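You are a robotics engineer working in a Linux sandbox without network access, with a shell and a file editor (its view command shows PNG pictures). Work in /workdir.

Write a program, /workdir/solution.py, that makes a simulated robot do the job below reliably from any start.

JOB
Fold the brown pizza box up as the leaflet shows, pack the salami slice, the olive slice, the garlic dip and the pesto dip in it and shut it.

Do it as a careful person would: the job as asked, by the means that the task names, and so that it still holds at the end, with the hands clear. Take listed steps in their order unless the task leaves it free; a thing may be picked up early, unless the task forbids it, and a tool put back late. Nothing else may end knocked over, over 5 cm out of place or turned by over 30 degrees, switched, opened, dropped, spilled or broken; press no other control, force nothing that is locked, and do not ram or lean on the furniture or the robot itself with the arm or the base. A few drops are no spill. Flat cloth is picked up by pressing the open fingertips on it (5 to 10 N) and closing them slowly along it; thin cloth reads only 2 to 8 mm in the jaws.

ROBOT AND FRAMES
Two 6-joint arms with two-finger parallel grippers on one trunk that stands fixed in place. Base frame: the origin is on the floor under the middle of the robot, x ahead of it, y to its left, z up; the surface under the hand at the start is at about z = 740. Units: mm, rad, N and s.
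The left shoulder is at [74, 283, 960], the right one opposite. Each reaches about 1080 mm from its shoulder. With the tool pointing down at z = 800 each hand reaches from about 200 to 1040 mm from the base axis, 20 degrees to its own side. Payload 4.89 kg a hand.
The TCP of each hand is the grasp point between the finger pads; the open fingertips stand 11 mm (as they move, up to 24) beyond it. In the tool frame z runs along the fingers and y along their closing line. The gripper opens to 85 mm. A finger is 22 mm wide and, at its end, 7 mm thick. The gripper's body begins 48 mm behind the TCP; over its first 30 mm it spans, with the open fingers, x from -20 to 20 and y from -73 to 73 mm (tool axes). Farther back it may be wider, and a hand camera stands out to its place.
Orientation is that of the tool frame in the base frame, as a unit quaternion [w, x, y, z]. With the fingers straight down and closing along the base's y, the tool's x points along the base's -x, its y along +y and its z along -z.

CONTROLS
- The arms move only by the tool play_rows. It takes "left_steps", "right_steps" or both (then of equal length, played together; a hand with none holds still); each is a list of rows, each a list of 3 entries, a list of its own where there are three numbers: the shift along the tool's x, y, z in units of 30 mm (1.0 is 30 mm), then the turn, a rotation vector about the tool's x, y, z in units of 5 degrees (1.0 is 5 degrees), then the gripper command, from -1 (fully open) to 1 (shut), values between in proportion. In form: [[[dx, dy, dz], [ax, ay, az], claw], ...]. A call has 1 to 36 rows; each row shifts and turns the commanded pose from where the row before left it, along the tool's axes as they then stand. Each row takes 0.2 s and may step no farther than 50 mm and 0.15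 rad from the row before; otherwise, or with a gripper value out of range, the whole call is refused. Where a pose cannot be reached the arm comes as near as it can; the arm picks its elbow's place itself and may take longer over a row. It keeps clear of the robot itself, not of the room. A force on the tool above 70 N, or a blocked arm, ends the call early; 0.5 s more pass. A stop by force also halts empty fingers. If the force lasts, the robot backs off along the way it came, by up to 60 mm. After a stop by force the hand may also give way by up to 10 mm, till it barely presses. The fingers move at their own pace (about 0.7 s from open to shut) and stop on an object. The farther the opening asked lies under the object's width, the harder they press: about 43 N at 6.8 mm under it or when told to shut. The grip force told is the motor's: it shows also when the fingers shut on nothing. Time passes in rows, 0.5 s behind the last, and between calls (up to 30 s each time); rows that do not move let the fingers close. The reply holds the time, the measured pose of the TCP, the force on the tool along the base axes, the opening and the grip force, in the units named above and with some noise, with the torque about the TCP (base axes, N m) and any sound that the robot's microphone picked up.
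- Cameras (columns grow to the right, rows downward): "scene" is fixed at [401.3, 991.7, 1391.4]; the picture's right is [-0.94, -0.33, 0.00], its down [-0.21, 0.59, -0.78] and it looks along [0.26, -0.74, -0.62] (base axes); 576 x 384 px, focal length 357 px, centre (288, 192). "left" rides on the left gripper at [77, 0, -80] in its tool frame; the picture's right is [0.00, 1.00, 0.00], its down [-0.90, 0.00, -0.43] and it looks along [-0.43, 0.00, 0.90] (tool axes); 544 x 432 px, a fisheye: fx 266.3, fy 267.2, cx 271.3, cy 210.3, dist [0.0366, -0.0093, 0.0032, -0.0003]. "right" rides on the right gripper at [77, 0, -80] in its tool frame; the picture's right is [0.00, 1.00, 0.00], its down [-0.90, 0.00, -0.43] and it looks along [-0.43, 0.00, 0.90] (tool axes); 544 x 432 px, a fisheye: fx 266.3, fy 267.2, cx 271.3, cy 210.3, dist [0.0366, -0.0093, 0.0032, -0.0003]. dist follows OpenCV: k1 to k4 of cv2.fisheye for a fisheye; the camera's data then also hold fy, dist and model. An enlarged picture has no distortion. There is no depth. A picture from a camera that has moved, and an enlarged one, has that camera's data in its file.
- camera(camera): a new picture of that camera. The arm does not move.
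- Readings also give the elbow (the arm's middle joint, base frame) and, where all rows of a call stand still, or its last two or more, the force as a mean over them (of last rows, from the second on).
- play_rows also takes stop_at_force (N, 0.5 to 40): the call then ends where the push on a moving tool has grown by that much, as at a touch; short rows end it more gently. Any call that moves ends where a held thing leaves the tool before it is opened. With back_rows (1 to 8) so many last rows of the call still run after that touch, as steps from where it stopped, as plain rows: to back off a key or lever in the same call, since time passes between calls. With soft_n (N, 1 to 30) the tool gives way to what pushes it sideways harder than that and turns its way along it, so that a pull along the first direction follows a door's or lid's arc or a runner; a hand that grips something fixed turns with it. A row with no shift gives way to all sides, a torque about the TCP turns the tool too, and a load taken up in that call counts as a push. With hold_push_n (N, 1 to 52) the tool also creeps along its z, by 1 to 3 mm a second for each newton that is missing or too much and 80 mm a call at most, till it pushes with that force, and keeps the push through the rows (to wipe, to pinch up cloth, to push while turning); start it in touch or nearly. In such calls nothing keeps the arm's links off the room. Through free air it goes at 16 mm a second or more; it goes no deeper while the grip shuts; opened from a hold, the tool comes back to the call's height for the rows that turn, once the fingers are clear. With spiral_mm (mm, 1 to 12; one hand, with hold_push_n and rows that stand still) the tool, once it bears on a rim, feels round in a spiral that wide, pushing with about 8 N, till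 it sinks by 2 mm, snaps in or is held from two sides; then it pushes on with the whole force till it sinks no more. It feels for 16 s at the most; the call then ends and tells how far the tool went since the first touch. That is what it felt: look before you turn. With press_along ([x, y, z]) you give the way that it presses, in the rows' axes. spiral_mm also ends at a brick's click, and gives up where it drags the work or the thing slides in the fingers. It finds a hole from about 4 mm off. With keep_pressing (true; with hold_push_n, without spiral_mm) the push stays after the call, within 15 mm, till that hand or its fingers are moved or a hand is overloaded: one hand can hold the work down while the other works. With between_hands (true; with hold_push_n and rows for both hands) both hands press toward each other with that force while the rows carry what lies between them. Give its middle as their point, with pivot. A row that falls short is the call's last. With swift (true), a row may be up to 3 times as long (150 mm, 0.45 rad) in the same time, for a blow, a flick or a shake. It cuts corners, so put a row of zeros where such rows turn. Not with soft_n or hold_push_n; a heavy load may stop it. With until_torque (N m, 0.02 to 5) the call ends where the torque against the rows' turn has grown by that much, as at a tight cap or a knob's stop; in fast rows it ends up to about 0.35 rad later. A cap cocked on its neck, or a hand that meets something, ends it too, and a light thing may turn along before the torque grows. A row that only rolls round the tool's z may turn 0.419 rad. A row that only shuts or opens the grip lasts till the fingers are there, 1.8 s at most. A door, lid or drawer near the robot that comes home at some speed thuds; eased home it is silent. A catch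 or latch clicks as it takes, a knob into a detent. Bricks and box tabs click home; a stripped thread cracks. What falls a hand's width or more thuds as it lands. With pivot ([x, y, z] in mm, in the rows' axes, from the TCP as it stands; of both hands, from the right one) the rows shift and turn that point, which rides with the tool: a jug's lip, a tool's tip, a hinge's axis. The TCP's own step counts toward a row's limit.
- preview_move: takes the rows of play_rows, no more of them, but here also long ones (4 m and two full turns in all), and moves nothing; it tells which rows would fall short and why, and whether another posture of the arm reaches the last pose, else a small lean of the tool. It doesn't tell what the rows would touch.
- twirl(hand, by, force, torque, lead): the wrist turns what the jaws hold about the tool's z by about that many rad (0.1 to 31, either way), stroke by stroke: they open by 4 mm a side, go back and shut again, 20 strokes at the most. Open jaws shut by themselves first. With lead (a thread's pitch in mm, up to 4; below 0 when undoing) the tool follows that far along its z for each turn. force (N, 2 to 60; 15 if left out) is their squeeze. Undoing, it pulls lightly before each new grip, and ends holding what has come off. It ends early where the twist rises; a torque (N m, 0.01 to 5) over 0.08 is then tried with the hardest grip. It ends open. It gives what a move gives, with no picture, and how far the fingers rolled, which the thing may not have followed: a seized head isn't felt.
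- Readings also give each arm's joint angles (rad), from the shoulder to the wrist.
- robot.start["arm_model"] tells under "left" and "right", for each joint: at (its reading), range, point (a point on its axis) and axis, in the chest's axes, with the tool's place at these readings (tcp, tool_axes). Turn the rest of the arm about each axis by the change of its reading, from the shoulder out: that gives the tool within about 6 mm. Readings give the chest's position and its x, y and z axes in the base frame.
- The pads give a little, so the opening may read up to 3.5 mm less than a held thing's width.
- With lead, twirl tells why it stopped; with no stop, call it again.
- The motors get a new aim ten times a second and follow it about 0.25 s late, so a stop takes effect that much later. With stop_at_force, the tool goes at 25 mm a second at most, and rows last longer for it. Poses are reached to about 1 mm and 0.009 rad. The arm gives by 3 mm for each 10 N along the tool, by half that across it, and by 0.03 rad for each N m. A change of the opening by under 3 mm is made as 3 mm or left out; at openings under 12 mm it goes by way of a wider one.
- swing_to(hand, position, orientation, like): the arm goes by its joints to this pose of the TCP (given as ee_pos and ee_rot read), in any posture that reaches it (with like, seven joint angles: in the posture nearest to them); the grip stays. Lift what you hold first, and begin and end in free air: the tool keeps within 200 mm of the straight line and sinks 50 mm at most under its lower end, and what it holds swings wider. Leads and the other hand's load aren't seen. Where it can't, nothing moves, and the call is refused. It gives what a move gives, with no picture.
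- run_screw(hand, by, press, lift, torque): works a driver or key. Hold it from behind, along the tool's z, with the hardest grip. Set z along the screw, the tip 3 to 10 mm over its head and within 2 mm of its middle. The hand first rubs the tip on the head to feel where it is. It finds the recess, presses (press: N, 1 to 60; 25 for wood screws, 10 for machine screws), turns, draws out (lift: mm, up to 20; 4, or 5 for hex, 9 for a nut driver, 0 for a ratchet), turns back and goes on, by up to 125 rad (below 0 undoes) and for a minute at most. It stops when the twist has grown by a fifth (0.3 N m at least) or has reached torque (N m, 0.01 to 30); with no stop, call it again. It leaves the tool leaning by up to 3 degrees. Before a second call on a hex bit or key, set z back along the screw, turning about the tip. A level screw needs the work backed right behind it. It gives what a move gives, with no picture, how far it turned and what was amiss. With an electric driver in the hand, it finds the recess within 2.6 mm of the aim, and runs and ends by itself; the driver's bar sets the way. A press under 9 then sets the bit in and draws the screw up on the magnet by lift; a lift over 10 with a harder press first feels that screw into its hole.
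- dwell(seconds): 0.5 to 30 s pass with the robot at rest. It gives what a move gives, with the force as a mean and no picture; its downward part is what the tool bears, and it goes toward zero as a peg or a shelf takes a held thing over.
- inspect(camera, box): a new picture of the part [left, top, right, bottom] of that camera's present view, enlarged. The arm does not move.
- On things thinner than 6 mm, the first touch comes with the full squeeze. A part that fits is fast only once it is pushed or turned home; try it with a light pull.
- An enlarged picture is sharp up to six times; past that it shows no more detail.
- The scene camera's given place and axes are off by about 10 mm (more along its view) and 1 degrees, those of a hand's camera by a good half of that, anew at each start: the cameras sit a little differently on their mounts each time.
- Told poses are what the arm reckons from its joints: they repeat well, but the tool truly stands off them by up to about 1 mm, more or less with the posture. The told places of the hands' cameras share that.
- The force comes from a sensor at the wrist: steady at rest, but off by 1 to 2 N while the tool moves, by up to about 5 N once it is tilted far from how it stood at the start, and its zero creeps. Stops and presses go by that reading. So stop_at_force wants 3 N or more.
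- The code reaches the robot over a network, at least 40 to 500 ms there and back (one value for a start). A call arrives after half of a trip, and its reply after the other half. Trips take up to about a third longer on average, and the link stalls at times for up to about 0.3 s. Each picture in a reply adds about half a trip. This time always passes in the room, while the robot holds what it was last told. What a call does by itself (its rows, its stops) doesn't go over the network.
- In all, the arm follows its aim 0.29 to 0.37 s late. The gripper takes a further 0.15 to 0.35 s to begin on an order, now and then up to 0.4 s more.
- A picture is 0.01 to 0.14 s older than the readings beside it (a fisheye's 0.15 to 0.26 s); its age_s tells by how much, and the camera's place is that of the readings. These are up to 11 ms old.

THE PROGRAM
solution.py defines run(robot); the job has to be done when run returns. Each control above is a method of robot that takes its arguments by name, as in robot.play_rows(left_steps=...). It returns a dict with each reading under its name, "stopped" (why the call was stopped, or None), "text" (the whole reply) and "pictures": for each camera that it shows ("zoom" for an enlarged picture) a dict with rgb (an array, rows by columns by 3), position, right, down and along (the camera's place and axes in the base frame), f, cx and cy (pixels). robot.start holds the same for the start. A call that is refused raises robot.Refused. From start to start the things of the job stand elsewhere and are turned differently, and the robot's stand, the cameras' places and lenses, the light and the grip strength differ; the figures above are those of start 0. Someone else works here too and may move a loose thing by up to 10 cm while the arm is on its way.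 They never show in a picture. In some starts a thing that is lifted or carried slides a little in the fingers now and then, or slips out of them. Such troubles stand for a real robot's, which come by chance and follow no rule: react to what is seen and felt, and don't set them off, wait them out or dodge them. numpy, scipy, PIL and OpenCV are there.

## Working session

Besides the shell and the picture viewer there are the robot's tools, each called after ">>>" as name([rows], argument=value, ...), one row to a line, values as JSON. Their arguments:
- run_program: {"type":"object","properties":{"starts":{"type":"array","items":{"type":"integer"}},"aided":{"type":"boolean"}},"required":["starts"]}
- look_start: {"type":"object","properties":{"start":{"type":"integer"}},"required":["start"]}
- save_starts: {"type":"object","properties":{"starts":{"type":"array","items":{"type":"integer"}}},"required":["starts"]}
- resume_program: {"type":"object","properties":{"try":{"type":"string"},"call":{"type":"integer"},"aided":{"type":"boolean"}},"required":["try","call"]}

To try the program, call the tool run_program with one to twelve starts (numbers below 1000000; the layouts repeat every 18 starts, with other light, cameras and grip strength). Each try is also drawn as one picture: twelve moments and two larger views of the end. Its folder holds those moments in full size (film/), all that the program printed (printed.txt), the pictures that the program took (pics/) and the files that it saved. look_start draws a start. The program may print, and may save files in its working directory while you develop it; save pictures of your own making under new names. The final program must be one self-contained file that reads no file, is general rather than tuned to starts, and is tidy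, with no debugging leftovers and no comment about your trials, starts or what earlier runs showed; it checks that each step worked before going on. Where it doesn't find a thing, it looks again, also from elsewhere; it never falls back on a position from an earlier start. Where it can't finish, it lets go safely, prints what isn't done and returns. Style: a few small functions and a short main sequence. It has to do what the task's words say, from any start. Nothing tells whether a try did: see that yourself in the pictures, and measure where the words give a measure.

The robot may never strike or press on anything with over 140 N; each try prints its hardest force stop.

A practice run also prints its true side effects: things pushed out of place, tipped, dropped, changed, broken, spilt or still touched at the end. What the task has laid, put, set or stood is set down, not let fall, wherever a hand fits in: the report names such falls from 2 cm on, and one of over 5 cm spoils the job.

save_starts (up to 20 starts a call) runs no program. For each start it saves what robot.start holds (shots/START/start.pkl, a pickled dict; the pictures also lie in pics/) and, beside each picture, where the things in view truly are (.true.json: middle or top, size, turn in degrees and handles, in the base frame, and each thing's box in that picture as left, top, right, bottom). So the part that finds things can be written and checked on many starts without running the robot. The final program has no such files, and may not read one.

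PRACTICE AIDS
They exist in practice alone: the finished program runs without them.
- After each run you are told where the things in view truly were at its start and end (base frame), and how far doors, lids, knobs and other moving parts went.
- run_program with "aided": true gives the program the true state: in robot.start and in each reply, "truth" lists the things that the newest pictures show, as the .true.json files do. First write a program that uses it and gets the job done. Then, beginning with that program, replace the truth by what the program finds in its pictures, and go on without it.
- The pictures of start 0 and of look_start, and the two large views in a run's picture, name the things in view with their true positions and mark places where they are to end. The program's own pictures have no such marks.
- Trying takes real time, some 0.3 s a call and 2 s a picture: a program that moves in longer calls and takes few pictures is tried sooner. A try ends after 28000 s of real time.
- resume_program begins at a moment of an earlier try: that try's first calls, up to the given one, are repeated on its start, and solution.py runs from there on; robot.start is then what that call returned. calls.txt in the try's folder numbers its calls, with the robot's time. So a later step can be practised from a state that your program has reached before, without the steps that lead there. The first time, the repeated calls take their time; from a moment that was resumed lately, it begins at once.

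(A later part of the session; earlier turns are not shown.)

>>> run_program(starts=[200,201,202,203,204,205,206,207,208,209,210,215])

```text
start 200: the program ran to its end; ended at 852 s after 307 calls; force stops 0; side effects: none; picture: runs/103_start200/film.png
truly, at the start (base frame, mm): brown pizza box middle [755.0, 115.0, 741.0], turned -9.0 degrees; salami slice middle [907.0, -225.0, 760.0], turned 86.0 degrees; brown pizza box inside top [755.0, 117.0, 743.0], turned -9.0 degrees; olive slice middle [826.0, -219.0, 760.0], turned 86.0 degrees; garlic dip middle [740.0, -247.0, 763.0], turned 86.0 degrees; pesto dip middle [705.0, -175.0, 763.0], turned 86.0 degrees; brown pizza box left side middle [639.0, 134.0, 741.0], turned to 0.0 degrees (shut 90.0, open 0.0); brown pizza box left front ear middle [620.0, 13.0, 741.0], turned to -0.0 degrees (shut 90.0, open 0.0); brown pizza box left back ear middle [659.0, 253.0, 741.0], turned to 0.0 degrees (shut 90.0, open 0.0); brown pizza box front wall middle [735.0, -5.0, 741.0], turned to -0.0 degrees (shut 90.0, open 0.0); soap valve middle [698.0, -405.0, 752.0], turned -90.0 degrees; brown pizza box back wall middle [774.0, 235.0, 741.0], turned to -0.0 degrees (shut 90.0, open 0.0); brown pizza box wall top middle [731.0, -33.0, 741.0], turned to -0.0 degrees (shut 90.0, open 0.0); bristle head middle [628.0, -475.0, 759.0], turned -90.0 degrees; brown pizza box inner wall middle [726.0, -61.0, 741.0], turned to 0.0 degrees (shut 90.0, open 0.0); brown pizza box left lid wing middle [688.0, 371.0, 741.0], turned to 0.0 degrees (shut 90.0, open 0.0)
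truly, at the end (base frame, mm): brown pizza box middle [714.0, 146.0, 741.0], turned 19.0 degrees; salami slice middle [703.0, 108.0, 753.0], turned 19.0 degrees; brown pizza box inside top [714.0, 148.0, 743.0], turned 19.0 degrees; olive slice middle [679.0, 178.0, 753.0], turned 19.0 degrees; garlic dip middle [774.0, 133.0, 756.0], turned 91.0 degrees; pesto dip middle [750.0, 202.0, 756.0], turned 83.0 degrees; brown pizza box wall top middle [745.0, 58.0, 792.0], turned to 87.4 degrees (shut 90.0, open 0.0); brown pizza box lid flap middle [742.0, 66.0, 772.0], turned to 87.3 degrees (shut 90.0, open 0.0); brown pizza box front wall middle [746.0, 55.0, 767.0], turned to 89.4 degrees (shut 90.0, open 0.0); brown pizza box inner wall middle [743.0, 62.0, 767.0], turned to 91.8 degrees (shut 90.0, open 0.0); brown pizza box lid middle [712.0, 153.0, 792.0], turned to 92.3 degrees (shut 90.0, open 0.0); brown pizza box right lid wing middle [794.0, 178.0, 772.0], turned to 93.1 degrees (shut 90.0, open 0.0); brown pizza box right side middle [801.0, 176.0, 767.0], turned to 90.1 degrees (shut 90.0, open 0.0); brown pizza box left lid wing middle [632.0, 122.0, 772.0], turned to 93.3 degrees (shut 90.0, open 0.0); brown pizza box left side middle [628.0, 117.0, 767.0], turned to 90.8 degrees (shut 90.0, open 0.0); brown pizza box back wall middle [682.0, 239.0, 767.0], turned to 87.5 degrees (shut 90.0, open 0.0)
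truly, parts that move: brown pizza box left side turns from 90 (shut) to 0 (open) degrees: 0 at the start, 0 to 139.1 on the way, 90.8 at the end; brown pizza box left front ear turns from 90 (shut) to 0 (open) degrees: -0 at the start, -9.4 to 139.5 on the way, 89.6 at the end; brown pizza box left back ear turns from 90 (shut) to 0 (open) degrees: 0 at the start, -9.4 to 145.4 on the way, 89.5 at the end; brown pizza box front wall turns from 90 (shut) to 0 (open) degrees: -0 at the start, -0.1 to 90.6 on the way, 89.4 at the end; brown pizza box back wall turns from 90 (shut) to 0 (open) degrees: -0 at the start, -0 to 90.5 on the way, 87.5 at the end; brown pizza box wall top turns from 90 (shut) to 0 (open) degrees: -0 at the start, -0 to 97.4 on the way, 87.4 at the end; brown pizza box inner wall turns from 90 (shut) to 0 (open) degrees: 0 at the start, 0 to 109.2 on the way, 91.8 at the end; brown pizza box left lid wing turns from 90 (shut) to 0 (open) degrees: 0 at the start, -0.4 to 156.6 on the way, 93.3 at the end

start 201: the program ran to its end; ended at 886 s after 351 calls; force stops 0; side effects: none; picture: runs/103_start201/film.png
truly, at the start (base frame, mm): brown pizza box middle [716.0, 198.0, 741.0], turned 0.0 degrees; salami slice middle [622.0, -218.0, 760.0], turned -64.0 degrees; brown pizza box inside top [716.0, 200.0, 743.0], turned 0.0 degrees; olive slice middle [696.0, -182.0, 760.0], turned -64.0 degrees; garlic dip middle [755.0, -114.0, 763.0], turned -64.0 degrees; pesto dip middle [822.0, -159.0, 763.0], turned -64.0 degrees; brown pizza box back wall middle [716.0, 320.0, 741.0], turned to -0.0 degrees (shut 90.0, open 0.0); serving board middle [712.0, -174.0, 745.0], turned -64.0 degrees; brown pizza box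 left back ear middle [599.0, 319.0, 741.0], turned to 0.0 degrees (shut 90.0, open 0.0); soap valve middle [648.0, -355.0, 752.0], turned -90.0 degrees; brown pizza box right back ear middle [832.0, 320.0, 741.0], turned to 0.0 degrees (shut 90.0, open 0.0); brown pizza box lid middle [715.0, 437.0, 741.0], turned to 0.0 degrees (shut 90.0, open 0.0); brown pizza box left side middle [599.0, 198.0, 741.0], turned to 0.0 degrees (shut 90.0, open 0.0); bristle head middle [578.0, -425.0, 759.0], turned -90.0 degrees; brown pizza box right side middle [833.0, 199.0, 741.0], turned to 0.0 degrees (shut 90.0, open 0.0); brown pizza box left lid wing middle [609.0, 440.0, 741.0], turned to 0.0 degrees (shut 90.0, open 0.0)
truly, at the end (base frame, mm): brown pizza box middle [663.0, 158.0, 741.0], turned 17.0 degrees; salami slice middle [650.0, 121.0, 753.0], turned 17.0 degrees; brown pizza box inside top [663.0, 160.0, 743.0], turned 17.0 degrees; olive slice middle [627.0, 190.0, 753.0], turned 17.0 degrees; garlic dip middle [723.0, 144.0, 756.0], turned -110.0 degrees; pesto dip middle [700.0, 212.0, 756.0], turned -65.0 degrees; brown pizza box wall top middle [690.0, 69.0, 792.0], turned to 87.6 degrees (shut 90.0, open 0.0); brown pizza box lid flap middle [687.0, 77.0, 771.0], turned to 87.2 degrees (shut 90.0, open 0.0); brown pizza box front wall middle [691.0, 65.0, 767.0], turned to 89.4 degrees (shut 90.0, open 0.0); brown pizza box inner wall middle [689.0, 72.0, 767.0], turned to 91.6 degrees (shut 90.0, open 0.0); brown pizza box lid middle [661.0, 165.0, 792.0], turned to 92.5 degrees (shut 90.0, open 0.0); brown pizza box right lid wing middle [744.0, 186.0, 772.0], turned to 93.8 degrees (shut 90.0, open 0.0); brown pizza box right side middle [751.0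, 184.0, 767.0], turned to 89.7 degrees (shut 90.0, open 0.0); brown pizza box left lid wing middle [580.0, 137.0, 772.0], turned to 93.8 degrees (shut 90.0, open 0.0); brown pizza box left side middle [576.0, 132.0, 767.0], turned to 90.5 degrees (shut 90.0, open 0.0); serving board middle [712.0, -174.0, 745.0], turned -64.0 degrees
truly, parts that move: brown pizza box back wall turns from 90 (shut) to 0 (open) degrees: -0 at the start, -0 to 90.5 on the way, 87.5 at the end; brown pizza box left back ear turns from 90 (shut) to 0 (open) degrees: 0 at the start, -10 to 144 on the way, 89.5 at the end; brown pizza box right back ear turns from 90 (shut) to 0 (open) degrees: 0 at the start, -10 to 143.2 on the way, 89.4 at the end; brown pizza box lid turns from 90 (shut) to 0 (open) degrees: 0 at the start, -0.4 to 92.5 on the way, 92.5 at the end; brown pizza box left side turns from 90 (shut) to 0 (open) degrees: 0 at the start, 0 to 139.4 on the way, 90.5 at the end; brown pizza box right side turns from 90 (shut) to 0 (open) degrees: 0 at the start, 0 to 139.4 on the way, 89.7 at the end; brown pizza box left lid wing turns from 90 (shut) to 0 (open) degrees: 0 at the start, -0.1 to 157.3 on the way, 93.8 at the end; brown pizza box right lid wing turns from 90 (shut) to 0 (open) degrees: 0 at the start, -0.1 to 157.5 on the way, 93.8 at the end

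start 202: the program ran to its end; ended at 910 s after 306 calls; force stops 0; side effects: none; picture: runs/103_start202/film.png
truly, at the start (base frame, mm): brown pizza box middle [730.0, 234.0, 741.0], turned -3.0 degrees; salami slice middle [834.0, -69.0, 760.0], turned 98.0 degrees; brown pizza box inside top [730.0, 236.0, 743.0], turned -3.0 degrees; olive slice middle [753.0, -81.0, 760.0], turned 98.0 degrees; garlic dip middle [676.0, -128.0, 763.0], turned 98.0 degrees; pesto dip middle [627.0, -64.0, 763.0], turned 98.0 degrees; brown pizza box left side middle [614.0, 240.0, 741.0], turned to 0.0 degrees (shut 90.0, open 0.0); brown pizza box left back ear middle [620.0, 361.0, 741.0], turned to 0.0 degrees (shut 90.0, open 0.0); brown pizza box back wall middle [737.0, 356.0, 741.0], turned to -0.0 degrees (shut 90.0, open 0.0); brown pizza box left front ear middle [608.0, 118.0, 741.0], turned to -0.0 degrees (shut 90.0, open 0.0); brown pizza box left lid wing middle [636.0, 481.0, 741.0], turned to 0.0 degrees (shut 90.0, open 0.0); brown pizza box front wall middle [724.0, 112.0, 741.0], turned to -0.0 degrees (shut 90.0, open 0.0); brown pizza box lid middle [743.0, 472.0, 741.0], turned to 0.0 degrees (shut 90.0, open 0.0); brown pizza box wall top middle [723.0, 84.0, 741.0], turned to -0.0 degrees (shut 90.0, open 0.0); brown pizza box right side middle [847.0, 228.0, 741.0], turned to 0.0 degrees (shut 90.0, open 0.0); brown pizza box right back ear middle [853.0, 349.0, 741.0], turned to 0.0 degrees (shut 90.0, open 0.0)
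truly, at the end (base frame, mm): brown pizza box middle [663.0, 159.0, 741.0], turned 17.0 degrees; salami slice middle [650.0, 122.0, 753.0], turned 16.0 degrees; brown pizza box inside top [663.0, 161.0, 743.0], turned 17.0 degrees; olive slice middle [628.0, 192.0, 753.0], turned 17.0 degrees; garlic dip middle [724.0, 145.0, 756.0], turned 90.0 degrees; pesto dip middle [702.0, 214.0, 756.0], turned 83.0 degrees; brown pizza box wall top middle [690.0, 70.0, 792.0], turned to 87.4 degrees (shut 90.0, open 0.0); brown pizza box lid flap middle [688.0, 78.0, 771.0], turned to 87.2 degrees (shut 90.0, open 0.0); brown pizza box front wall middle [691.0, 66.0, 767.0], turned to 89.4 degrees (shut 90.0, open 0.0); brown pizza box inner wall middle [689.0, 73.0, 767.0], turned to 91.7 degrees (shut 90.0, open 0.0); brown pizza box lid middle [661.0, 166.0, 792.0], turned to 92.4 degrees (shut 90.0, open 0.0); serving board middle [736.0, -84.0, 745.0], turned 98.0 degrees; brown pizza box right lid wing middle [744.0, 187.0, 772.0], turned to 93.6 degrees (shut 90.0, open 0.0); brown pizza box right side middle [751.0, 186.0, 767.0], turned to 89.2 degrees (shut 90.0, open 0.0); brown pizza box left lid wing middle [581.0, 138.0, 772.0], turned to 95.1 degrees (shut 90.0, open 0.0); brown pizza box left side middle [576.0, 133.0, 767.0], turned to 91.0 degrees (shut 90.0, open 0.0)
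truly, parts that move: brown pizza box left side turns from 90 (shut) to 0 (open) degrees: 0 at the start, 0 to 139.5 on the way, 91 at the end; brown pizza box left back ear turns from 90 (shut) to 0 (open) degrees: 0 at the start, -10.2 to 146.5 on the way, 89.5 at the end; brown pizza box back wall turns from 90 (shut) to 0 (open) degrees: -0 at the start, -0.1 to 90.5 on the way, 87.5 at the end; brown pizza box left front ear turns from 90 (shut) to 0 (open) degrees: -0 at the start, -10.2 to 140 on the way, 89.6 at the end; brown pizza box left lid wing turns from 90 (shut) to 0 (open) degrees: 0 at the start, -0.2 to 159.2 on the way, 95.1 at the end; brown pizza box front wall turns from 90 (shut) to 0 (open) degrees: -0 at the start, -0.1 to 90.6 on the way, 89.4 at the end; brown pizza box lid turns from 90 (shut) to 0 (open) degrees: 0 at the start, -0.5 to 92.4 on the way, 92.4 at the end; brown pizza box wall top turns from 90 (shut) to 0 (open) degrees: -0 at the start, -0 to 97.3 on the way, 87.4 at the end

start 203: the program ran to its end; ended at 839 s after 308 calls; force stops 0; side effects: none; picture: runs/103_start203/film.png
truly, at the start (base frame, mm): brown pizza box middle [804.0, 150.0, 741.0], turned -6.0 degrees; salami slice middle [952.0, -218.0, 760.0], turned 77.0 degrees; brown pizza box inside top [804.0, 152.0, 743.0], turned -6.0 degrees; olive slice middle [872.0, -200.0, 760.0], turned 77.0 degrees; garlic dip middle [784.0, -215.0, 763.0], turned 77.0 degrees; pesto dip middle [760.0, -138.0, 763.0], turned 77.0 degrees; brown pizza box left back ear middle [700.0, 282.0, 741.0], turned to 0.0 degrees (shut 90.0, open 0.0); brown pizza box left side middle [688.0, 161.0, 741.0], turned to 0.0 degrees (shut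 90.0, open 0.0); brown pizza box back wall middle [816.0, 271.0, 741.0], turned to -0.0 degrees (shut 90.0, open 0.0); bristle head middle [678.0, -475.0, 759.0], turned -90.0 degrees; brown pizza box left lid wing middle [721.0, 401.0, 741.0], turned to 0.0 degrees (shut 90.0, open 0.0); soap valve middle [748.0, -405.0, 752.0], turned -90.0 degrees; brown pizza box left front ear middle [676.0, 40.0, 741.0], turned to -0.0 degrees (shut 90.0, open 0.0); brown pizza box lid middle [827.0, 387.0, 741.0], turned to 0.0 degrees (shut 90.0, open 0.0); brown pizza box front wall middle [792.0, 29.0, 741.0], turned to -0.0 degrees (shut 90.0, open 0.0); pump spring middle [778.0, -475.0, 753.0], turned -90.0 degrees
truly, at the end (base frame, mm): brown pizza box middle [764.0, 134.0, 741.0], turned 21.0 degrees; salami slice middle [753.0, 95.0, 753.0], turned 20.0 degrees; brown pizza box inside top [764.0, 136.0, 743.0], turned 21.0 degrees; olive slice middle [727.0, 163.0, 753.0], turned 21.0 degrees; garlic dip middle [827.0, 123.0, 756.0], turned 82.0 degrees; pesto dip middle [799.0, 191.0, 756.0], turned 76.0 degrees; brown pizza box wall top middle [797.0, 47.0, 792.0], turned to 87.1 degrees (shut 90.0, open 0.0); brown pizza box lid flap middle [795.0, 55.0, 770.0], turned to 86.9 degrees (shut 90.0, open 0.0); brown pizza box front wall middle [799.0, 44.0, 767.0], turned to 89.4 degrees (shut 90.0, open 0.0); brown pizza box inner wall middle [796.0, 50.0, 767.0], turned to 92.1 degrees (shut 90.0, open 0.0); brown pizza box lid middle [762.0, 141.0, 791.0], turned to 92.8 degrees (shut 90.0, open 0.0); brown pizza box right lid wing middle [843.0, 168.0, 771.0], turned to 94.3 degrees (shut 90.0, open 0.0); brown pizza box left lid wing middle [683.0, 108.0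, 771.0], turned to 92.8 degrees (shut 90.0, open 0.0); brown pizza box right side middle [850.0, 167.0, 767.0], turned to 90.1 degrees (shut 90.0, open 0.0); brown pizza box left side middle [679.0, 102.0, 767.0], turned to 90.8 degrees (shut 90.0, open 0.0); serving board middle [855.0, -196.0, 745.0], turned 77.0 degrees
truly, parts that move: brown pizza box left back ear turns from 90 (shut) to 0 (open) degrees: 0 at the start, -7.6 to 145.3 on the way, 89.5 at the end; brown pizza box left side turns from 90 (shut) to 0 (open) degrees: 0 at the start, 0 to 138.2 on the way, 90.8 at the end; brown pizza box back wall turns from 90 (shut) to 0 (open) degrees: -0 at the start, -0.1 to 90.5 on the way, 87.5 at the end; brown pizza box left lid wing turns from 90 (shut) to 0 (open) degrees: 0 at the start, 0 to 155.5 on the way, 92.8 at the end; brown pizza box left front ear turns from 90 (shut) to 0 (open) degrees: -0 at the start, -7.6 to 137 on the way, 89.6 at the end; brown pizza box lid turns from 90 (shut) to 0 (open) degrees: 0 at the start, -0.4 to 92.8 on the way, 92.8 at the end; brown pizza box front wall turns from 90 (shut) to 0 (open) degrees: -0 at the start, -0.2 to 90.6 on the way, 89.4 at the end; brown pizza box right back ear turns from 90 (shut) to 0 (open) degrees: 0 at the start, -5.7 to 143.1 on the way, 89.5 at the end

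start 204: the program ran to its end; ended at 994 s after 389 calls; force stops 0; side effects: none; picture: runs/103_start204/film.png
truly, at the start (base frame, mm): brown pizza box middle [700.0, 134.0, 741.0], turned 22.0 degrees; salami slice middle [847.0, -231.0, 760.0], turned 76.0 degrees; brown pizza box inside top [700.0, 135.0, 743.0], turned 22.0 degrees; olive slice middle [767.0, -211.0, 760.0], turned 76.0 degrees; garlic dip middle [678.0, -225.0, 763.0], turned 76.0 degrees; pesto dip middle [657.0, -147.0, 763.0], turned 76.0 degrees; bristle head middle [578.0, -425.0, 759.0], turned -90.0 degrees; soap valve middle [648.0, -355.0, 752.0], turned -90.0 degrees; pump spring middle [678.0, -425.0, 753.0], turned -90.0 degrees; brown pizza box left back ear middle [547.0, 202.0, 741.0], turned to 0.0 degrees (shut 90.0, open 0.0); pump piston middle [748.0, -380.0, 754.0], turned -90.0 degrees; brown pizza box left lid wing middle [511.0, 318.0, 741.0], turned to 0.0 degrees (shut 90.0, open 0.0); brush stand middle [658.0, -540.0, 751.0], turned -90.0 degrees; brown pizza box left side middle [592.0, 90.0, 741.0], turned to 0.0 degrees (shut 90.0, open 0.0); brown pizza box back wall middle [655.0, 247.0, 741.0], turned to -0.0 degrees (shut 90.0, open 0.0); serving board middle [750.0, -207.0, 745.0], turned 76.0 degrees
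truly, at the end (base frame, mm): brown pizza box middle [661.0, 155.0, 741.0], turned 17.0 degrees; salami slice middle [648.0, 119.0, 753.0], turned 17.0 degrees; brown pizza box inside top [661.0, 157.0, 743.0], turned 17.0 degrees; olive slice middle [626.0, 188.0, 753.0], turned 17.0 degrees; garlic dip middle [722.0, 140.0, 756.0], turned 75.0 degrees; pesto dip middle [698.0, 210.0, 756.0], turned 68.0 degrees; brown pizza box wall top middle [688.0, 66.0, 792.0], turned to 87.0 degrees (shut 90.0, open 0.0); brown pizza box lid flap middle [686.0, 74.0, 772.0], turned to 87.4 degrees (shut 90.0, open 0.0); brown pizza box front wall middle [689.0, 63.0, 767.0], turned to 89.4 degrees (shut 90.0, open 0.0); brown pizza box inner wall middle [687.0, 70.0, 767.0], turned to 92.1 degrees (shut 90.0, open 0.0); brown pizza box lid middle [659.0, 162.0, 792.0], turned to 92.2 degrees (shut 90.0, open 0.0); brown pizza box right lid wing middle [742.0, 184.0, 772.0], turned to 92.7 degrees (shut 90.0, open 0.0); brown pizza box right side middle [749.0, 182.0, 767.0], turned to 90.4 degrees (shut 90.0, open 0.0); brown pizza box left lid wing middle [577.0, 134.0, 772.0], turned to 92.3 degrees (shut 90.0, open 0.0); brown pizza box left side middle [573.0, 129.0, 767.0], turned to 90.1 degrees (shut 90.0, open 0.0); brown pizza box back wall middle [633.0, 249.0, 767.0], turned to 87.4 degrees (shut 90.0, open 0.0)
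truly, parts that move: brown pizza box left back ear turns from 90 (shut) to 0 (open) degrees: 0 at the start, -9.5 to 144.2 on the way, 89.5 at the end; brown pizza box left lid wing turns from 90 (shut) to 0 (open) degrees: 0 at the start, -1.5 to 155.1 on the way, 92.3 at the end; brown pizza box left side turns from 90 (shut) to 0 (open) degrees: 0 at the start, 0 to 139.2 on the way, 90.1 at the end; brown pizza box back wall turns from 90 (shut) to 0 (open) degrees: -0 at the start, -0 to 90.5 on the way, 87.4 at the end; brown pizza box lid turns from 90 (shut) to 0 (open) degrees: -0 at the start, -0.5 to 92.2 on the way, 92.2 at the end; brown pizza box right lid wing turns from 90 (shut) to 0 (open) degrees: 0 at the start, 0 to 155.6 on the way, 92.7 at the end; brown pizza box right back ear turns from 90 (shut) to 0 (open) degrees: 0 at the start, -6.1 to 145.6 on the way, 89.5 at the end; brown pizza box lid flap turns from 90 (shut) to 0 (open) degrees: 0 at the start, 0 to 112.1 on the way, 87.4 at the end

start 205: the program ran to its end; ended at 839 s after 299 calls; force stops 0; side effects: none; picture: runs/103_start205/film.png
truly, at the start (base frame, mm): brown pizza box middle [743.0, 178.0, 741.0], turned -4.0 degrees; salami slice middle [906.0, -225.0, 760.0], turned 70.0 degrees; brown pizza box inside top [743.0, 180.0, 743.0], turned -4.0 degrees; olive slice middle [829.0, -197.0, 760.0], turned 70.0 degrees; garlic dip middle [739.0, -202.0, 763.0], turned 70.0 degrees; pesto dip middle [725.0, -123.0, 763.0], turned 70.0 degrees; brown pizza box left side middle [627.0, 185.0, 741.0], turned to 0.0 degrees (shut 90.0, open 0.0); brown pizza box left back ear middle [634.0, 306.0, 741.0], turned to 0.0 degrees (shut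 90.0, open 0.0); brown pizza box back wall middle [751.0, 300.0, 741.0], turned to -0.0 degrees (shut 90.0, open 0.0); brown pizza box left front ear middle [619.0, 63.0, 741.0], turned to -0.0 degrees (shut 90.0, open 0.0); brown pizza box front wall middle [736.0, 57.0, 741.0], turned to -0.0 degrees (shut 90.0, open 0.0); brown pizza box wall top middle [734.0, 28.0, 741.0], turned to -0.0 degrees (shut 90.0, open 0.0); brown pizza box right side middle [860.0, 171.0, 741.0], turned to 0.0 degrees (shut 90.0, open 0.0); brown pizza box inner wall middle [732.0, 0.0, 741.0], turned to 0.0 degrees (shut 90.0, open 0.0); bristle head middle [628.0, -425.0, 759.0], turned -90.0 degrees; soap valve middle [698.0, -355.0, 752.0], turned -90.0 degrees
truly, at the end (base frame, mm): brown pizza box middle [717.0, 144.0, 741.0], turned 18.0 degrees; salami slice middle [703.0, 106.0, 753.0], turned 19.0 degrees; brown pizza box inside top [717.0, 146.0, 743.0], turned 18.0 degrees; olive slice middle [680.0, 175.0, 753.0], turned 19.0 degrees; garlic dip middle [779.0, 131.0, 756.0], turned 72.0 degrees; pesto dip middle [755.0, 200.0, 756.0], turned 65.0 degrees; brown pizza box wall top middle [747.0, 56.0, 792.0], turned to 87.5 degrees (shut 90.0, open 0.0); brown pizza box lid flap middle [744.0, 63.0, 771.0], turned to 87.2 degrees (shut 90.0, open 0.0); brown pizza box front wall middle [748.0, 52.0, 767.0], turned to 89.4 degrees (shut 90.0, open 0.0); brown pizza box inner wall middle [746.0, 59.0, 767.0], turned to 91.7 degrees (shut 90.0, open 0.0); brown pizza box lid middle [715.0, 151.0, 792.0], turned to 92.4 degrees (shut 90.0, open 0.0); brown pizza box right lid wing middle [798.0, 175.0, 772.0], turned to 93.6 degrees (shut 90.0, open 0.0); brown pizza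 box right side middle [804.0, 173.0, 767.0], turned to 90.3 degrees (shut 90.0, open 0.0); brown pizza box left lid wing middle [635.0, 121.0, 772.0], turned to 93.3 degrees (shut 90.0, open 0.0); brown pizza box left side middle [631.0, 115.0, 767.0], turned to 90.4 degrees (shut 90.0, open 0.0); serving board middle [812.0, -191.0, 745.0], turned 70.0 degrees
truly, parts that move: brown pizza box left side turns from 90 (shut) to 0 (open) degrees: 0 at the start, 0 to 138.7 on the way, 90.4 at the end; brown pizza box left back ear turns from 90 (shut) to 0 (open) degrees: 0 at the start, -8.5 to 143.9 on the way, 89.5 at the end; brown pizza box back wall turns from 90 (shut) to 0 (open) degrees: -0 at the start, -0 to 90.5 on the way, 87.5 at the end; brown pizza box left front ear turns from 90 (shut) to 0 (open) degrees: -0 at the start, -8.5 to 139.6 on the way, 89.6 at the end; brown pizza box front wall turns from 90 (shut) to 0 (open) degrees: -0 at the start, -0.1 to 90.6 on the way, 89.4 at the end; brown pizza box wall top turns from 90 (shut) to 0 (open) degrees: -0 at the start, -0 to 97.5 on the way, 87.5 at the end; brown pizza box right side turns from 90 (shut) to 0 (open) degrees: 0 at the start, 0 to 137.7 on the way, 90.3 at the end; brown pizza box inner wall turns from 90 (shut) to 0 (open) degrees: 0 at the start, 0 to 108.4 on the way, 91.7 at the end

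start 206: the program ran to its end; ended at 840 s after 307 calls; force stops 0; side effects: none; picture: runs/103_start206/film.png
truly, at the start (base frame, mm): brown pizza box middle [774.0, 219.0, 741.0], turned 11.0 degrees; salami slice middle [838.0, -121.0, 760.0], turned -89.0 degrees; brown pizza box inside top [774.0, 221.0, 743.0], turned 11.0 degrees; olive slice middle [920.0, -119.0, 760.0], turned -89.0 degrees; garlic dip middle [1002.0, -82.0, 763.0], turned -89.0 degrees; pesto dip middle [1044.0, -151.0, 763.0], turned -89.0 degrees; brown pizza box left back ear middle [637.0, 317.0, 741.0], turned to 0.0 degrees (shut 90.0, open 0.0); pump spring middle [728.0, -375.0, 753.0], turned -90.0 degrees; bristle head middle [628.0, -375.0, 759.0], turned -90.0 degrees; soap valve middle [698.0, -305.0, 752.0], turned -90.0 degrees; brown pizza box left side middle [660.0, 198.0, 741.0], turned to 0.0 degrees (shut 90.0, open 0.0); pump piston middle [798.0, -330.0, 754.0], turned -90.0 degrees; brown pizza box left lid wing middle [624.0, 437.0, 741.0], turned to 0.0 degrees (shut 90.0, open 0.0); brown pizza box back wall middle [751.0, 339.0, 741.0], turned to -0.0 degrees (shut 90.0, open 0.0); brush stand middle [708.0, -490.0, 751.0], turned -90.0 degrees; brown pizza box lid middle [729.0, 453.0, 741.0], turned to 0.0 degrees (shut 90.0, open 0.0)
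truly, at the end (base frame, mm): brown pizza box middle [716.0, 142.0, 741.0], turned 19.0 degrees; salami slice middle [704.0, 104.0, 753.0], turned -161.0 degrees; brown pizza box inside top [715.0, 144.0, 743.0], turned 19.0 degrees; olive slice middle [679.0, 174.0, 753.0], turned -161.0 degrees; garlic dip middle [776.0, 128.0, 756.0], turned -89.0 degrees; pesto dip middle [752.0, 198.0, 756.0], turned -85.0 degrees; brown pizza box wall top middle [747.0, 54.0, 792.0], turned to 87.1 degrees (shut 90.0, open 0.0); brown pizza box lid flap middle [744.0, 62.0, 772.0], turned to 87.5 degrees (shut 90.0, open 0.0); brown pizza box front wall middle [748.0, 51.0, 767.0], turned to 89.4 degrees (shut 90.0, open 0.0); brown pizza box inner wall middle [745.0, 58.0, 767.0], turned to 92.0 degrees (shut 90.0, open 0.0); brown pizza box lid middle [714.0, 149.0, 792.0], turned to 92.1 degrees (shut 90.0, open 0.0); brown pizza box right lid wing middle [796.0, 174.0, 773.0], turned to 92.9 degrees (shut 90.0, open 0.0); brown pizza box right side middle [803.0, 172.0, 767.0], turned to 89.2 degrees (shut 90.0, open 0.0); brown pizza box left lid wing middle [633.0, 118.0, 773.0], turned to 92.8 degrees (shut 90.0, open 0.0); brown pizza box left side middle [630.0, 113.0, 767.0], turned to 90.1 degrees (shut 90.0, open 0.0); serving board middle [938.0, -119.0, 745.0], turned -89.0 degrees
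truly, parts that move: brown pizza box left back ear turns from 90 (shut) to 0 (open) degrees: 0 at the start, -7.2 to 144 on the way, 89.4 at the end; brown pizza box left side turns from 90 (shut) to 0 (open) degrees: 0 at the start, 0 to 138.1 on the way, 90.1 at the end; brown pizza box left lid wing turns from 90 (shut) to 0 (open) degrees: 0 at the start, -0.1 to 155.7 on the way, 92.8 at the end; brown pizza box back wall turns from 90 (shut) to 0 (open) degrees: -0 at the start, -0 to 90.5 on the way, 87.4 at the end; brown pizza box lid turns from 90 (shut) to 0 (open) degrees: 0 at the start, -0.6 to 92.1 on the way, 92.1 at the end; brown pizza box right back ear turns from 90 (shut) to 0 (open) degrees: 0 at the start, -7 to 142.4 on the way, 89.5 at the end; brown pizza box right lid wing turns from 90 (shut) to 0 (open) degrees: 0 at the start, 0 to 156.3 on the way, 92.9 at the end; brown pizza box front wall turns from 90 (shut) to 0 (open) degrees: -0 at the start, -0.1 to 90.6 on the way, 89.4 at the end

start 207: the program ran to its end; ended at 846 s after 318 calls; force stops 0; side effects: none; picture: runs/103_start207/film.png
truly, at the start (base frame, mm): brown pizza box middle [826.0, 96.0, 741.0], turned -9.0 degrees; salami slice middle [723.0, -188.0, 760.0], turned -87.0 degrees; brown pizza box inside top [827.0, 98.0, 743.0], turned -9.0 degrees; olive slice middle [805.0, -184.0, 760.0], turned -87.0 degrees; garlic dip middle [886.0, -145.0, 763.0], turned -87.0 degrees; pesto dip middle [929.0, -213.0, 763.0], turned -87.0 degrees; brown pizza box left back ear middle [731.0, 235.0, 741.0], turned to 0.0 degrees (shut 90.0, open 0.0); brown pizza box left side middle [711.0, 115.0, 741.0], turned to 0.0 degrees (shut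 90.0, open 0.0); brown pizza box left lid wing middle [760.0, 352.0, 741.0], turned to 0.0 degrees (shut 90.0, open 0.0); brown pizza box back wall middle [846.0, 216.0, 741.0], turned to -0.0 degrees (shut 90.0, open 0.0); brown pizza box lid middle [865.0, 331.0, 741.0], turned to 0.0 degrees (shut 90.0, open 0.0); brown pizza box left front ear middle [692.0, -6.0, 741.0], turned to -0.0 degrees (shut 90.0, open 0.0); soap valve middle [748.0, -405.0, 752.0], turned -90.0 degrees; bristle head middle [678.0, -475.0, 759.0], turned -90.0 degrees; pump spring middle [778.0, -475.0, 753.0], turned -90.0 degrees; brown pizza box front wall middle [807.0, -24.0, 741.0], turned to -0.0 degrees (shut 90.0, open 0.0)
truly, at the end (base frame, mm): brown pizza box middle [765.0, 134.0, 741.0], turned 20.0 degrees; salami slice middle [755.0, 95.0, 753.0], turned -160.0 degrees; brown pizza box inside top [764.0, 136.0, 743.0], turned 20.0 degrees; olive slice middle [730.0, 163.0, 753.0], turned -160.0 degrees; garlic dip middle [826.0, 120.0, 756.0], turned -58.0 degrees; pesto dip middle [800.0, 190.0, 756.0], turned -82.0 degrees; brown pizza box wall top middle [796.0, 46.0, 792.0], turned to 87.2 degrees (shut 90.0, open 0.0); brown pizza box lid flap middle [794.0, 54.0, 770.0], turned to 87.0 degrees (shut 90.0, open 0.0); brown pizza box front wall middle [798.0, 43.0, 767.0], turned to 89.4 degrees (shut 90.0, open 0.0); brown pizza box inner wall middle [795.0, 50.0, 767.0], turned to 91.9 degrees (shut 90.0, open 0.0); brown pizza box lid middle [762.0, 141.0, 791.0], turned to 92.6 degrees (shut 90.0, open 0.0); brown pizza box right lid wing middle [844.0, 167.0, 772.0], turned to 93.6 degrees (shut 90.0, open 0.0); brown pizza box right side middle [851.0,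 165.0, 767.0], turned to 90.5 degrees (shut 90.0, open 0.0); brown pizza box left lid wing middle [682.0, 108.0, 772.0], turned to 90.2 degrees (shut 90.0, open 0.0); brown pizza box left side middle [679.0, 103.0, 767.0], turned to 90.3 degrees (shut 90.0, open 0.0); leaflet middle [1066.0, 85.0, 885.0], turned -89.0 degrees
truly, parts that move: brown pizza box left back ear turns from 90 (shut) to 0 (open) degrees: 0 at the start, -10.7 to 144.1 on the way, 89.5 at the end; brown pizza box left side turns from 90 (shut) to 0 (open) degrees: 0 at the start, 0 to 139.7 on the way, 90.3 at the end; brown pizza box left lid wing turns from 90 (shut) to 0 (open) degrees: 0 at the start, -0.2 to 158.9 on the way, 90.2 at the end; brown pizza box back wall turns from 90 (shut) to 0 (open) degrees: -0 at the start, -0 to 90.5 on the way, 87.5 at the end; brown pizza box lid turns from 90 (shut) to 0 (open) degrees: 0 at the start, -0.5 to 92.6 on the way, 92.6 at the end; brown pizza box left front ear turns from 90 (shut) to 0 (open) degrees: -0 at the start, -10.7 to 137.7 on the way, 89.6 at the end; brown pizza box front wall turns from 90 (shut) to 0 (open) degrees: -0 at the start, -0.1 to 90.6 on the way, 89.4 at the end; brown pizza box right back ear turns from 90 (shut) to 0 (open) degrees: 0 at the start, -4.6 to 145.6 on the way, 89.5 at the end

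start 208: the program ran to its end; ended at 850 s after 325 calls; force stops 0; side effects: none; picture: runs/103_start208/film.png
truly, at the start (base frame, mm): brown pizza box middle [634.0, 182.0, 741.0], turned 9.0 degrees; salami slice middle [797.0, -111.0, 760.0], turned 109.0 degrees; brown pizza box inside top [634.0, 184.0, 743.0], turned 9.0 degrees; olive slice middle [719.0, -137.0, 760.0], turned 109.0 degrees; garlic dip middle [652.0, -197.0, 763.0], turned 109.0 degrees; pesto dip middle [592.0, -144.0, 763.0], turned 109.0 degrees; pump piston middle [698.0, -330.0, 754.0], turned -90.0 degrees; serving board middle [702.0, -143.0, 745.0], turned 109.0 degrees; soap valve middle [598.0, -305.0, 752.0], turned -90.0 degrees; pump spring middle [628.0, -375.0, 753.0], turned -90.0 degrees; bristle head middle [528.0, -375.0, 759.0], turned -90.0 degrees; brown pizza box left back ear middle [501.0, 285.0, 741.0], turned to 0.0 degrees (shut 90.0, open 0.0); brown pizza box left side middle [518.0, 165.0, 741.0], turned to -0.0 degrees (shut 90.0, open 0.0); brown pizza box inner wall middle [660.0, 6.0, 741.0], turned to 0.0 degrees (shut 90.0, open 0.0); brown pizza box back wall middle [616.0, 303.0, 741.0], turned to -0.0 degrees (shut 90.0, open 0.0); brown pizza box wall top middle [656.0, 34.0, 741.0], turned to -0.0 degrees (shut 90.0, open 0.0)
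truly, at the end (base frame, mm): brown pizza box middle [654.0, 170.0, 741.0], turned 15.0 degrees; salami slice middle [640.0, 133.0, 753.0], turned 15.0 degrees; brown pizza box inside top [653.0, 172.0, 743.0], turned 15.0 degrees; olive slice middle [620.0, 203.0, 753.0], turned 14.0 degrees; garlic dip middle [713.0, 151.0, 756.0], turned 103.0 degrees; pesto dip middle [693.0, 223.0, 756.0], turned 95.0 degrees; brown pizza box wall top middle [678.0, 80.0, 792.0], turned to 86.4 degrees (shut 90.0, open 0.0); brown pizza box lid flap middle [675.0, 88.0, 771.0], turned to 87.1 degrees (shut 90.0, open 0.0); brown pizza box front wall middle [678.0, 76.0, 767.0], turned to 89.4 degrees (shut 90.0, open 0.0); brown pizza box inner wall middle [677.0, 83.0, 767.0], turned to 92.8 degrees (shut 90.0, open 0.0); brown pizza box lid middle [652.0, 177.0, 791.0], turned to 92.6 degrees (shut 90.0, open 0.0); brown pizza box left lid wing middle [570.0, 152.0, 772.0], turned to 93.8 degrees (shut 90.0, open 0.0); brown pizza box left side middle [566.0, 147.0, 767.0], turned to 90.5 degrees (shut 90.0, open 0.0); brown pizza box right lid wing middle [736.0, 195.0, 772.0], turned to 92.9 degrees (shut 90.0, open 0.0); brown pizza box right side middle [743.0, 193.0, 767.0], turned to 89.5 degrees (shut 90.0, open 0.0); serving board middle [702.0, -143.0, 745.0], turned 109.0 degrees
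truly, parts that move: brown pizza box left back ear turns from 90 (shut) to 0 (open) degrees: 0 at the start, -8.7 to 144.5 on the way, 89.5 at the end; brown pizza box left side turns from 90 (shut) to 0 (open) degrees: -0 at the start, -0 to 138.8 on the way, 90.5 at the end; brown pizza box inner wall turns from 90 (shut) to 0 (open) degrees: 0 at the start, 0 to 109.7 on the way, 92.8 at the end; brown pizza box back wall turns from 90 (shut) to 0 (open) degrees: -0 at the start, -0 to 90.5 on the way, 87.5 at the end; brown pizza box wall top turns from 90 (shut) to 0 (open) degrees: -0 at the start, -0 to 97.4 on the way, 86.4 at the end; brown pizza box lid turns from 90 (shut) to 0 (open) degrees: -0 at the start, -0.6 to 92.6 on the way, 92.6 at the end; brown pizza box left lid wing turns from 90 (shut) to 0 (open) degrees: 0 at the start, 0 to 157.3 on the way, 93.8 at the end; brown pizza box right back ear turns from 90 (shut) to 0 (open) degrees: 0 at the start, -7.4 to 143.1 on the way, 89.4 at the end

start 209: the program ran to its end; ended at 926 s after 317 calls; force stops 0; side effects: none; picture: runs/103_start209/film.png
truly, at the start (base frame, mm): brown pizza box middle [745.0, 135.0, 741.0], turned 14.0 degrees; salami slice middle [935.0, -212.0, 760.0], turned 78.0 degrees; brown pizza box inside top [744.0, 136.0, 743.0], turned 14.0 degrees; olive slice middle [854.0, -195.0, 760.0], turned 78.0 degrees; garlic dip middle [766.0, -212.0, 763.0], turned 78.0 degrees; pesto dip middle [742.0, -135.0, 763.0], turned 78.0 degrees; bristle head middle [628.0, -425.0, 759.0], turned -90.0 degrees; brown pizza box left side middle [631.0, 107.0, 741.0], turned to 0.0 degrees (shut 90.0, open 0.0); brown pizza box left back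 ear middle [603.0, 225.0, 741.0], turned to 0.0 degrees (shut 90.0, open 0.0); soap valve middle [698.0, -355.0, 752.0], turned -90.0 degrees; brown pizza box back wall middle [716.0, 253.0, 741.0], turned to -0.0 degrees (shut 90.0, open 0.0); pump spring middle [728.0, -425.0, 753.0], turned -90.0 degrees; brown pizza box left front ear middle [660.0, -12.0, 741.0], turned to -0.0 degrees (shut 90.0, open 0.0); brown pizza box left lid wing middle [584.0, 344.0, 741.0], turned to 0.0 degrees (shut 90.0, open 0.0); brown pizza box front wall middle [773.0, 16.0, 741.0], turned to -0.0 degrees (shut 90.0, open 0.0); brown pizza box lid middle [689.0, 366.0, 741.0], turned to 0.0 degrees (shut 90.0, open 0.0)
truly, at the end (base frame, mm): brown pizza box middle [716.0, 143.0, 741.0], turned 19.0 degrees; salami slice middle [704.0, 104.0, 753.0], turned 19.0 degrees; brown pizza box inside top [716.0, 144.0, 743.0], turned 19.0 degrees; olive slice middle [679.0, 172.0, 753.0], turned 19.0 degrees; garlic dip middle [777.0, 127.0, 756.0], turned 80.0 degrees; pesto dip middle [752.0, 198.0, 756.0], turned 74.0 degrees; brown pizza box wall top middle [746.0, 54.0, 792.0], turned to 87.5 degrees (shut 90.0, open 0.0); brown pizza box lid flap middle [744.0, 62.0, 772.0], turned to 87.5 degrees (shut 90.0, open 0.0); brown pizza box front wall middle [747.0, 51.0, 767.0], turned to 89.4 degrees (shut 90.0, open 0.0); brown pizza box inner wall middle [745.0, 58.0, 767.0], turned to 91.7 degrees (shut 90.0, open 0.0); brown pizza box lid middle [714.0, 150.0, 792.0], turned to 92.0 degrees (shut 90.0, open 0.0); brown pizza box right lid wing middle [796.0, 174.0, 773.0], turned to 93.0 degrees (shut 90.0, open 0.0); brown pizza box left lid wing middle [633.0, 119.0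, 773.0], turned to 92.8 degrees (shut 90.0, open 0.0); brown pizza box right side middle [802.0, 172.0, 767.0], turned to 90.5 degrees (shut 90.0, open 0.0); brown pizza box left side middle [630.0, 114.0, 767.0], turned to 90.8 degrees (shut 90.0, open 0.0); brown pizza box back wall middle [685.0, 235.0, 767.0], turned to 87.4 degrees (shut 90.0, open 0.0)
truly, parts that move: brown pizza box left side turns from 90 (shut) to 0 (open) degrees: 0 at the start, 0 to 139.4 on the way, 90.8 at the end; brown pizza box left back ear turns from 90 (shut) to 0 (open) degrees: 0 at the start, -10.1 to 145.1 on the way, 89.5 at the end; brown pizza box back wall turns from 90 (shut) to 0 (open) degrees: -0 at the start, -0 to 90.5 on the way, 87.4 at the end; brown pizza box left front ear turns from 90 (shut) to 0 (open) degrees: -0 at the start, -10.1 to 138 on the way, 89.6 at the end; brown pizza box left lid wing turns from 90 (shut) to 0 (open) degrees: 0 at the start, -0.3 to 155.9 on the way, 92.8 at the end; brown pizza box front wall turns from 90 (shut) to 0 (open) degrees: -0 at the start, -0.1 to 90.6 on the way, 89.4 at the end; brown pizza box lid turns from 90 (shut) to 0 (open) degrees: 0 at the start, -0.4 to 92 on the way, 92 at the end; brown pizza box right lid wing turns from 90 (shut) to 0 (open) degrees: 0 at the start, 0 to 156.2 on the way, 93 at the end

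start 210: the program ran to its end; ended at 1010 s after 330 calls; force stops 0; side effects: none; picture: runs/103_start210/film.png
truly, at the start (base frame, mm): brown pizza box middle [814.0, 304.0, 741.0], turned 33.0 degrees; salami slice middle [791.0, -80.0, 760.0], turned -78.0 degrees; brown pizza box inside top [813.0, 306.0, 743.0], turned 33.0 degrees; olive slice middle [871.0, -64.0, 760.0], turned -78.0 degrees; garlic dip middle [946.0, -13.0, 763.0], turned -78.0 degrees; pesto dip middle [999.0, -74.0, 763.0], turned -78.0 degrees; brown pizza box left back ear middle [651.0, 343.0, 741.0], turned to 0.0 degrees (shut 90.0, open 0.0); brown pizza box left side middle [716.0, 241.0, 741.0], turned to 0.0 degrees (shut 90.0, open 0.0); bristle head middle [678.0, -325.0, 759.0], turned -90.0 degrees; soap valve middle [748.0, -255.0, 752.0], turned -90.0 degrees; brown pizza box left lid wing middle [593.0, 449.0, 741.0], turned to 0.0 degrees (shut 90.0, open 0.0); brown pizza box back wall middle [748.0, 407.0, 741.0], turned to -0.0 degrees (shut 90.0, open 0.0); pump spring middle [778.0, -325.0, 753.0], turned -90.0 degrees; brown pizza box left front ear middle [783.0, 138.0, 741.0], turned to -0.0 degrees (shut 90.0, open 0.0); brown pizza box lid middle [685.0, 504.0, 741.0], turned to -0.0 degrees (shut 90.0, open 0.0); pump piston middle [848.0, -280.0, 754.0], turned -90.0 degrees
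truly, at the end (base frame, mm): brown pizza box middle [757.0, 156.0, 741.0], turned 21.0 degrees; salami slice middle [747.0, 119.0, 753.0], turned -159.0 degrees; brown pizza box inside top [756.0, 158.0, 743.0], turned 21.0 degrees; olive slice middle [720.0, 185.0, 753.0], turned -160.0 degrees; garlic dip middle [816.0, 144.0, 756.0], turned -54.0 degrees; pesto dip middle [791.0, 212.0, 756.0], turned -78.0 degrees; brown pizza box wall top middle [790.0, 69.0, 792.0], turned to 87.2 degrees (shut 90.0, open 0.0); brown pizza box lid flap middle [787.0, 76.0, 771.0], turned to 87.2 degrees (shut 90.0, open 0.0); brown pizza box front wall middle [791.0, 66.0, 767.0], turned to 89.4 degrees (shut 90.0, open 0.0); brown pizza box inner wall middle [788.0, 72.0, 767.0], turned to 92.0 degrees (shut 90.0, open 0.0); brown pizza box lid middle [754.0, 163.0, 792.0], turned to 92.4 degrees (shut 90.0, open 0.0); serving board middle [889.0, -60.0, 745.0], turned -78.0 degrees; brown pizza box right lid wing middle [835.0, 190.0, 772.0], turned to 95.7 degrees (shut 90.0, open 0.0); brown pizza box right side middle [842.0, 189.0, 767.0], turned to 90.0 degrees (shut 90.0, open 0.0); brown pizza box left lid wing middle [675.0, 130.0, 772.0], turned to 94.4 degrees (shut 90.0, open 0.0); brown pizza box left side middle [671.0, 124.0, 767.0], turned to 90.3 degrees (shut 90.0, open 0.0)
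truly, parts that move: brown pizza box left back ear turns from 90 (shut) to 0 (open) degrees: 0 at the start, -8.8 to 144 on the way, 89.5 at the end; brown pizza box left side turns from 90 (shut) to 0 (open) degrees: 0 at the start, 0 to 138.8 on the way, 90.3 at the end; brown pizza box left lid wing turns from 90 (shut) to 0 (open) degrees: 0 at the start, 0 to 158 on the way, 94.4 at the end; brown pizza box back wall turns from 90 (shut) to 0 (open) degrees: -0 at the start, -0.1 to 90.5 on the way, 87.5 at the end; brown pizza box left front ear turns from 90 (shut) to 0 (open) degrees: -0 at the start, -8.8 to 136.2 on the way, 89.6 at the end; brown pizza box lid turns from 90 (shut) to 0 (open) degrees: -0 at the start, -0.5 to 92.4 on the way, 92.4 at the end; brown pizza box right lid wing turns from 90 (shut) to 0 (open) degrees: 0 at the start, 0 to 161.5 on the way, 95.7 at the end; brown pizza box right back ear turns from 90 (shut) to 0 (open) degrees: 0 at the start, -5.6 to 143.4 on the way, 89.4 at the end

start 215: the program ran to its end; ended at 928 s after 364 calls; force stops 0; side effects: none; picture: runs/103_start215/film.png
truly, at the start (base frame, mm): brown pizza box middle [636.0, 145.0, 741.0], turned -10.0 degrees; salami slice middle [616.0, -226.0, 760.0], turned -75.0 degrees; brown pizza box inside top [636.0, 147.0, 743.0], turned -10.0 degrees; olive slice middle [696.0, -205.0, 760.0], turned -75.0 degrees; garlic dip middle [767.0, -150.0, 763.0], turned -75.0 degrees; pesto dip middle [823.0, -207.0, 763.0], turned -75.0 degrees; brown pizza box back wall middle [658.0, 265.0, 741.0], turned to -0.0 degrees (shut 90.0, open 0.0); brown pizza box left back ear middle [543.0, 285.0, 741.0], turned to 0.0 degrees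 (shut 90.0, open 0.0); pump piston middle [698.0, -430.0, 754.0], turned -90.0 degrees; soap valve middle [598.0, -405.0, 752.0], turned -90.0 degrees; pump spring middle [628.0, -475.0, 753.0], turned -90.0 degrees; brown pizza box lid middle [679.0, 380.0, 741.0], turned to 0.0 degrees (shut 90.0, open 0.0); brown pizza box left lid wing middle [575.0, 402.0, 741.0], turned to 0.0 degrees (shut 90.0, open 0.0); brown pizza box left side middle [521.0, 166.0, 741.0], turned to 0.0 degrees (shut 90.0, open 0.0); bristle head middle [528.0, -475.0, 759.0], turned -90.0 degrees; brown pizza box right back ear middle [772.0, 244.0, 741.0], turned to 0.0 degrees (shut 90.0, open 0.0)
truly, at the end (base frame, mm): brown pizza box middle [655.0, 173.0, 741.0], turned 14.0 degrees; salami slice middle [640.0, 135.0, 753.0], turned -166.0 degrees; brown pizza box inside top [655.0, 174.0, 743.0], turned 14.0 degrees; olive slice middle [621.0, 207.0, 753.0], turned -166.0 degrees; garlic dip middle [716.0, 155.0, 756.0], turned -82.0 degrees; pesto dip middle [695.0, 225.0, 756.0], turned -76.0 degrees; brown pizza box wall top middle [678.0, 82.0, 792.0], turned to 86.7 degrees (shut 90.0, open 0.0); brown pizza box lid flap middle [676.0, 90.0, 772.0], turned to 87.3 degrees (shut 90.0, open 0.0); brown pizza box front wall middle [679.0, 78.0, 767.0], turned to 89.4 degrees (shut 90.0, open 0.0); brown pizza box inner wall middle [677.0, 85.0, 767.0], turned to 92.5 degrees (shut 90.0, open 0.0); brown pizza box lid middle [654.0, 179.0, 792.0], turned to 92.3 degrees (shut 90.0, open 0.0); brown pizza box left lid wing middle [571.0, 156.0, 772.0], turned to 93.1 degrees (shut 90.0, open 0.0); brown pizza box left side middle [567.0, 151.0, 767.0], turned to 89.9 degrees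 (shut 90.0, open 0.0); brown pizza box right lid wing middle [738.0, 197.0, 772.0], turned to 92.1 degrees (shut 90.0, open 0.0); brown pizza box right side middle [744.0, 194.0, 767.0], turned to 90.5 degrees (shut 90.0, open 0.0); leaflet middle [927.0, 120.0, 885.0], turned -90.0 degrees
truly, parts that move: brown pizza box back wall turns from 90 (shut) to 0 (open) degrees: -0 at the start, -0 to 90.5 on the way, 87.5 at the end; brown pizza box left back ear turns from 90 (shut) to 0 (open) degrees: 0 at the start, -10.7 to 142.9 on the way, 89.4 at the end; brown pizza box lid turns from 90 (shut) to 0 (open) degrees: 0 at the start, -0.5 to 92.3 on the way, 92.3 at the end; brown pizza box left lid wing turns from 90 (shut) to 0 (open) degrees: 0 at the start, -0.1 to 156.4 on the way, 93.1 at the end; brown pizza box left side turns from 90 (shut) to 0 (open) degrees: 0 at the start, 0 to 139.7 on the way, 89.9 at the end; brown pizza box right back ear turns from 90 (shut) to 0 (open) degrees: 0 at the start, -8.7 to 144.3 on the way, 89.5 at the end; brown pizza box right lid wing turns from 90 (shut) to 0 (open) degrees: 0 at the start, 0 to 157.1 on the way, 92.1 at the end; brown pizza box lid flap turns from 90 (shut) to 0 (open) degrees: 0 at the start, -0.2 to 112.2 on the way, 87.3 at the end
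```

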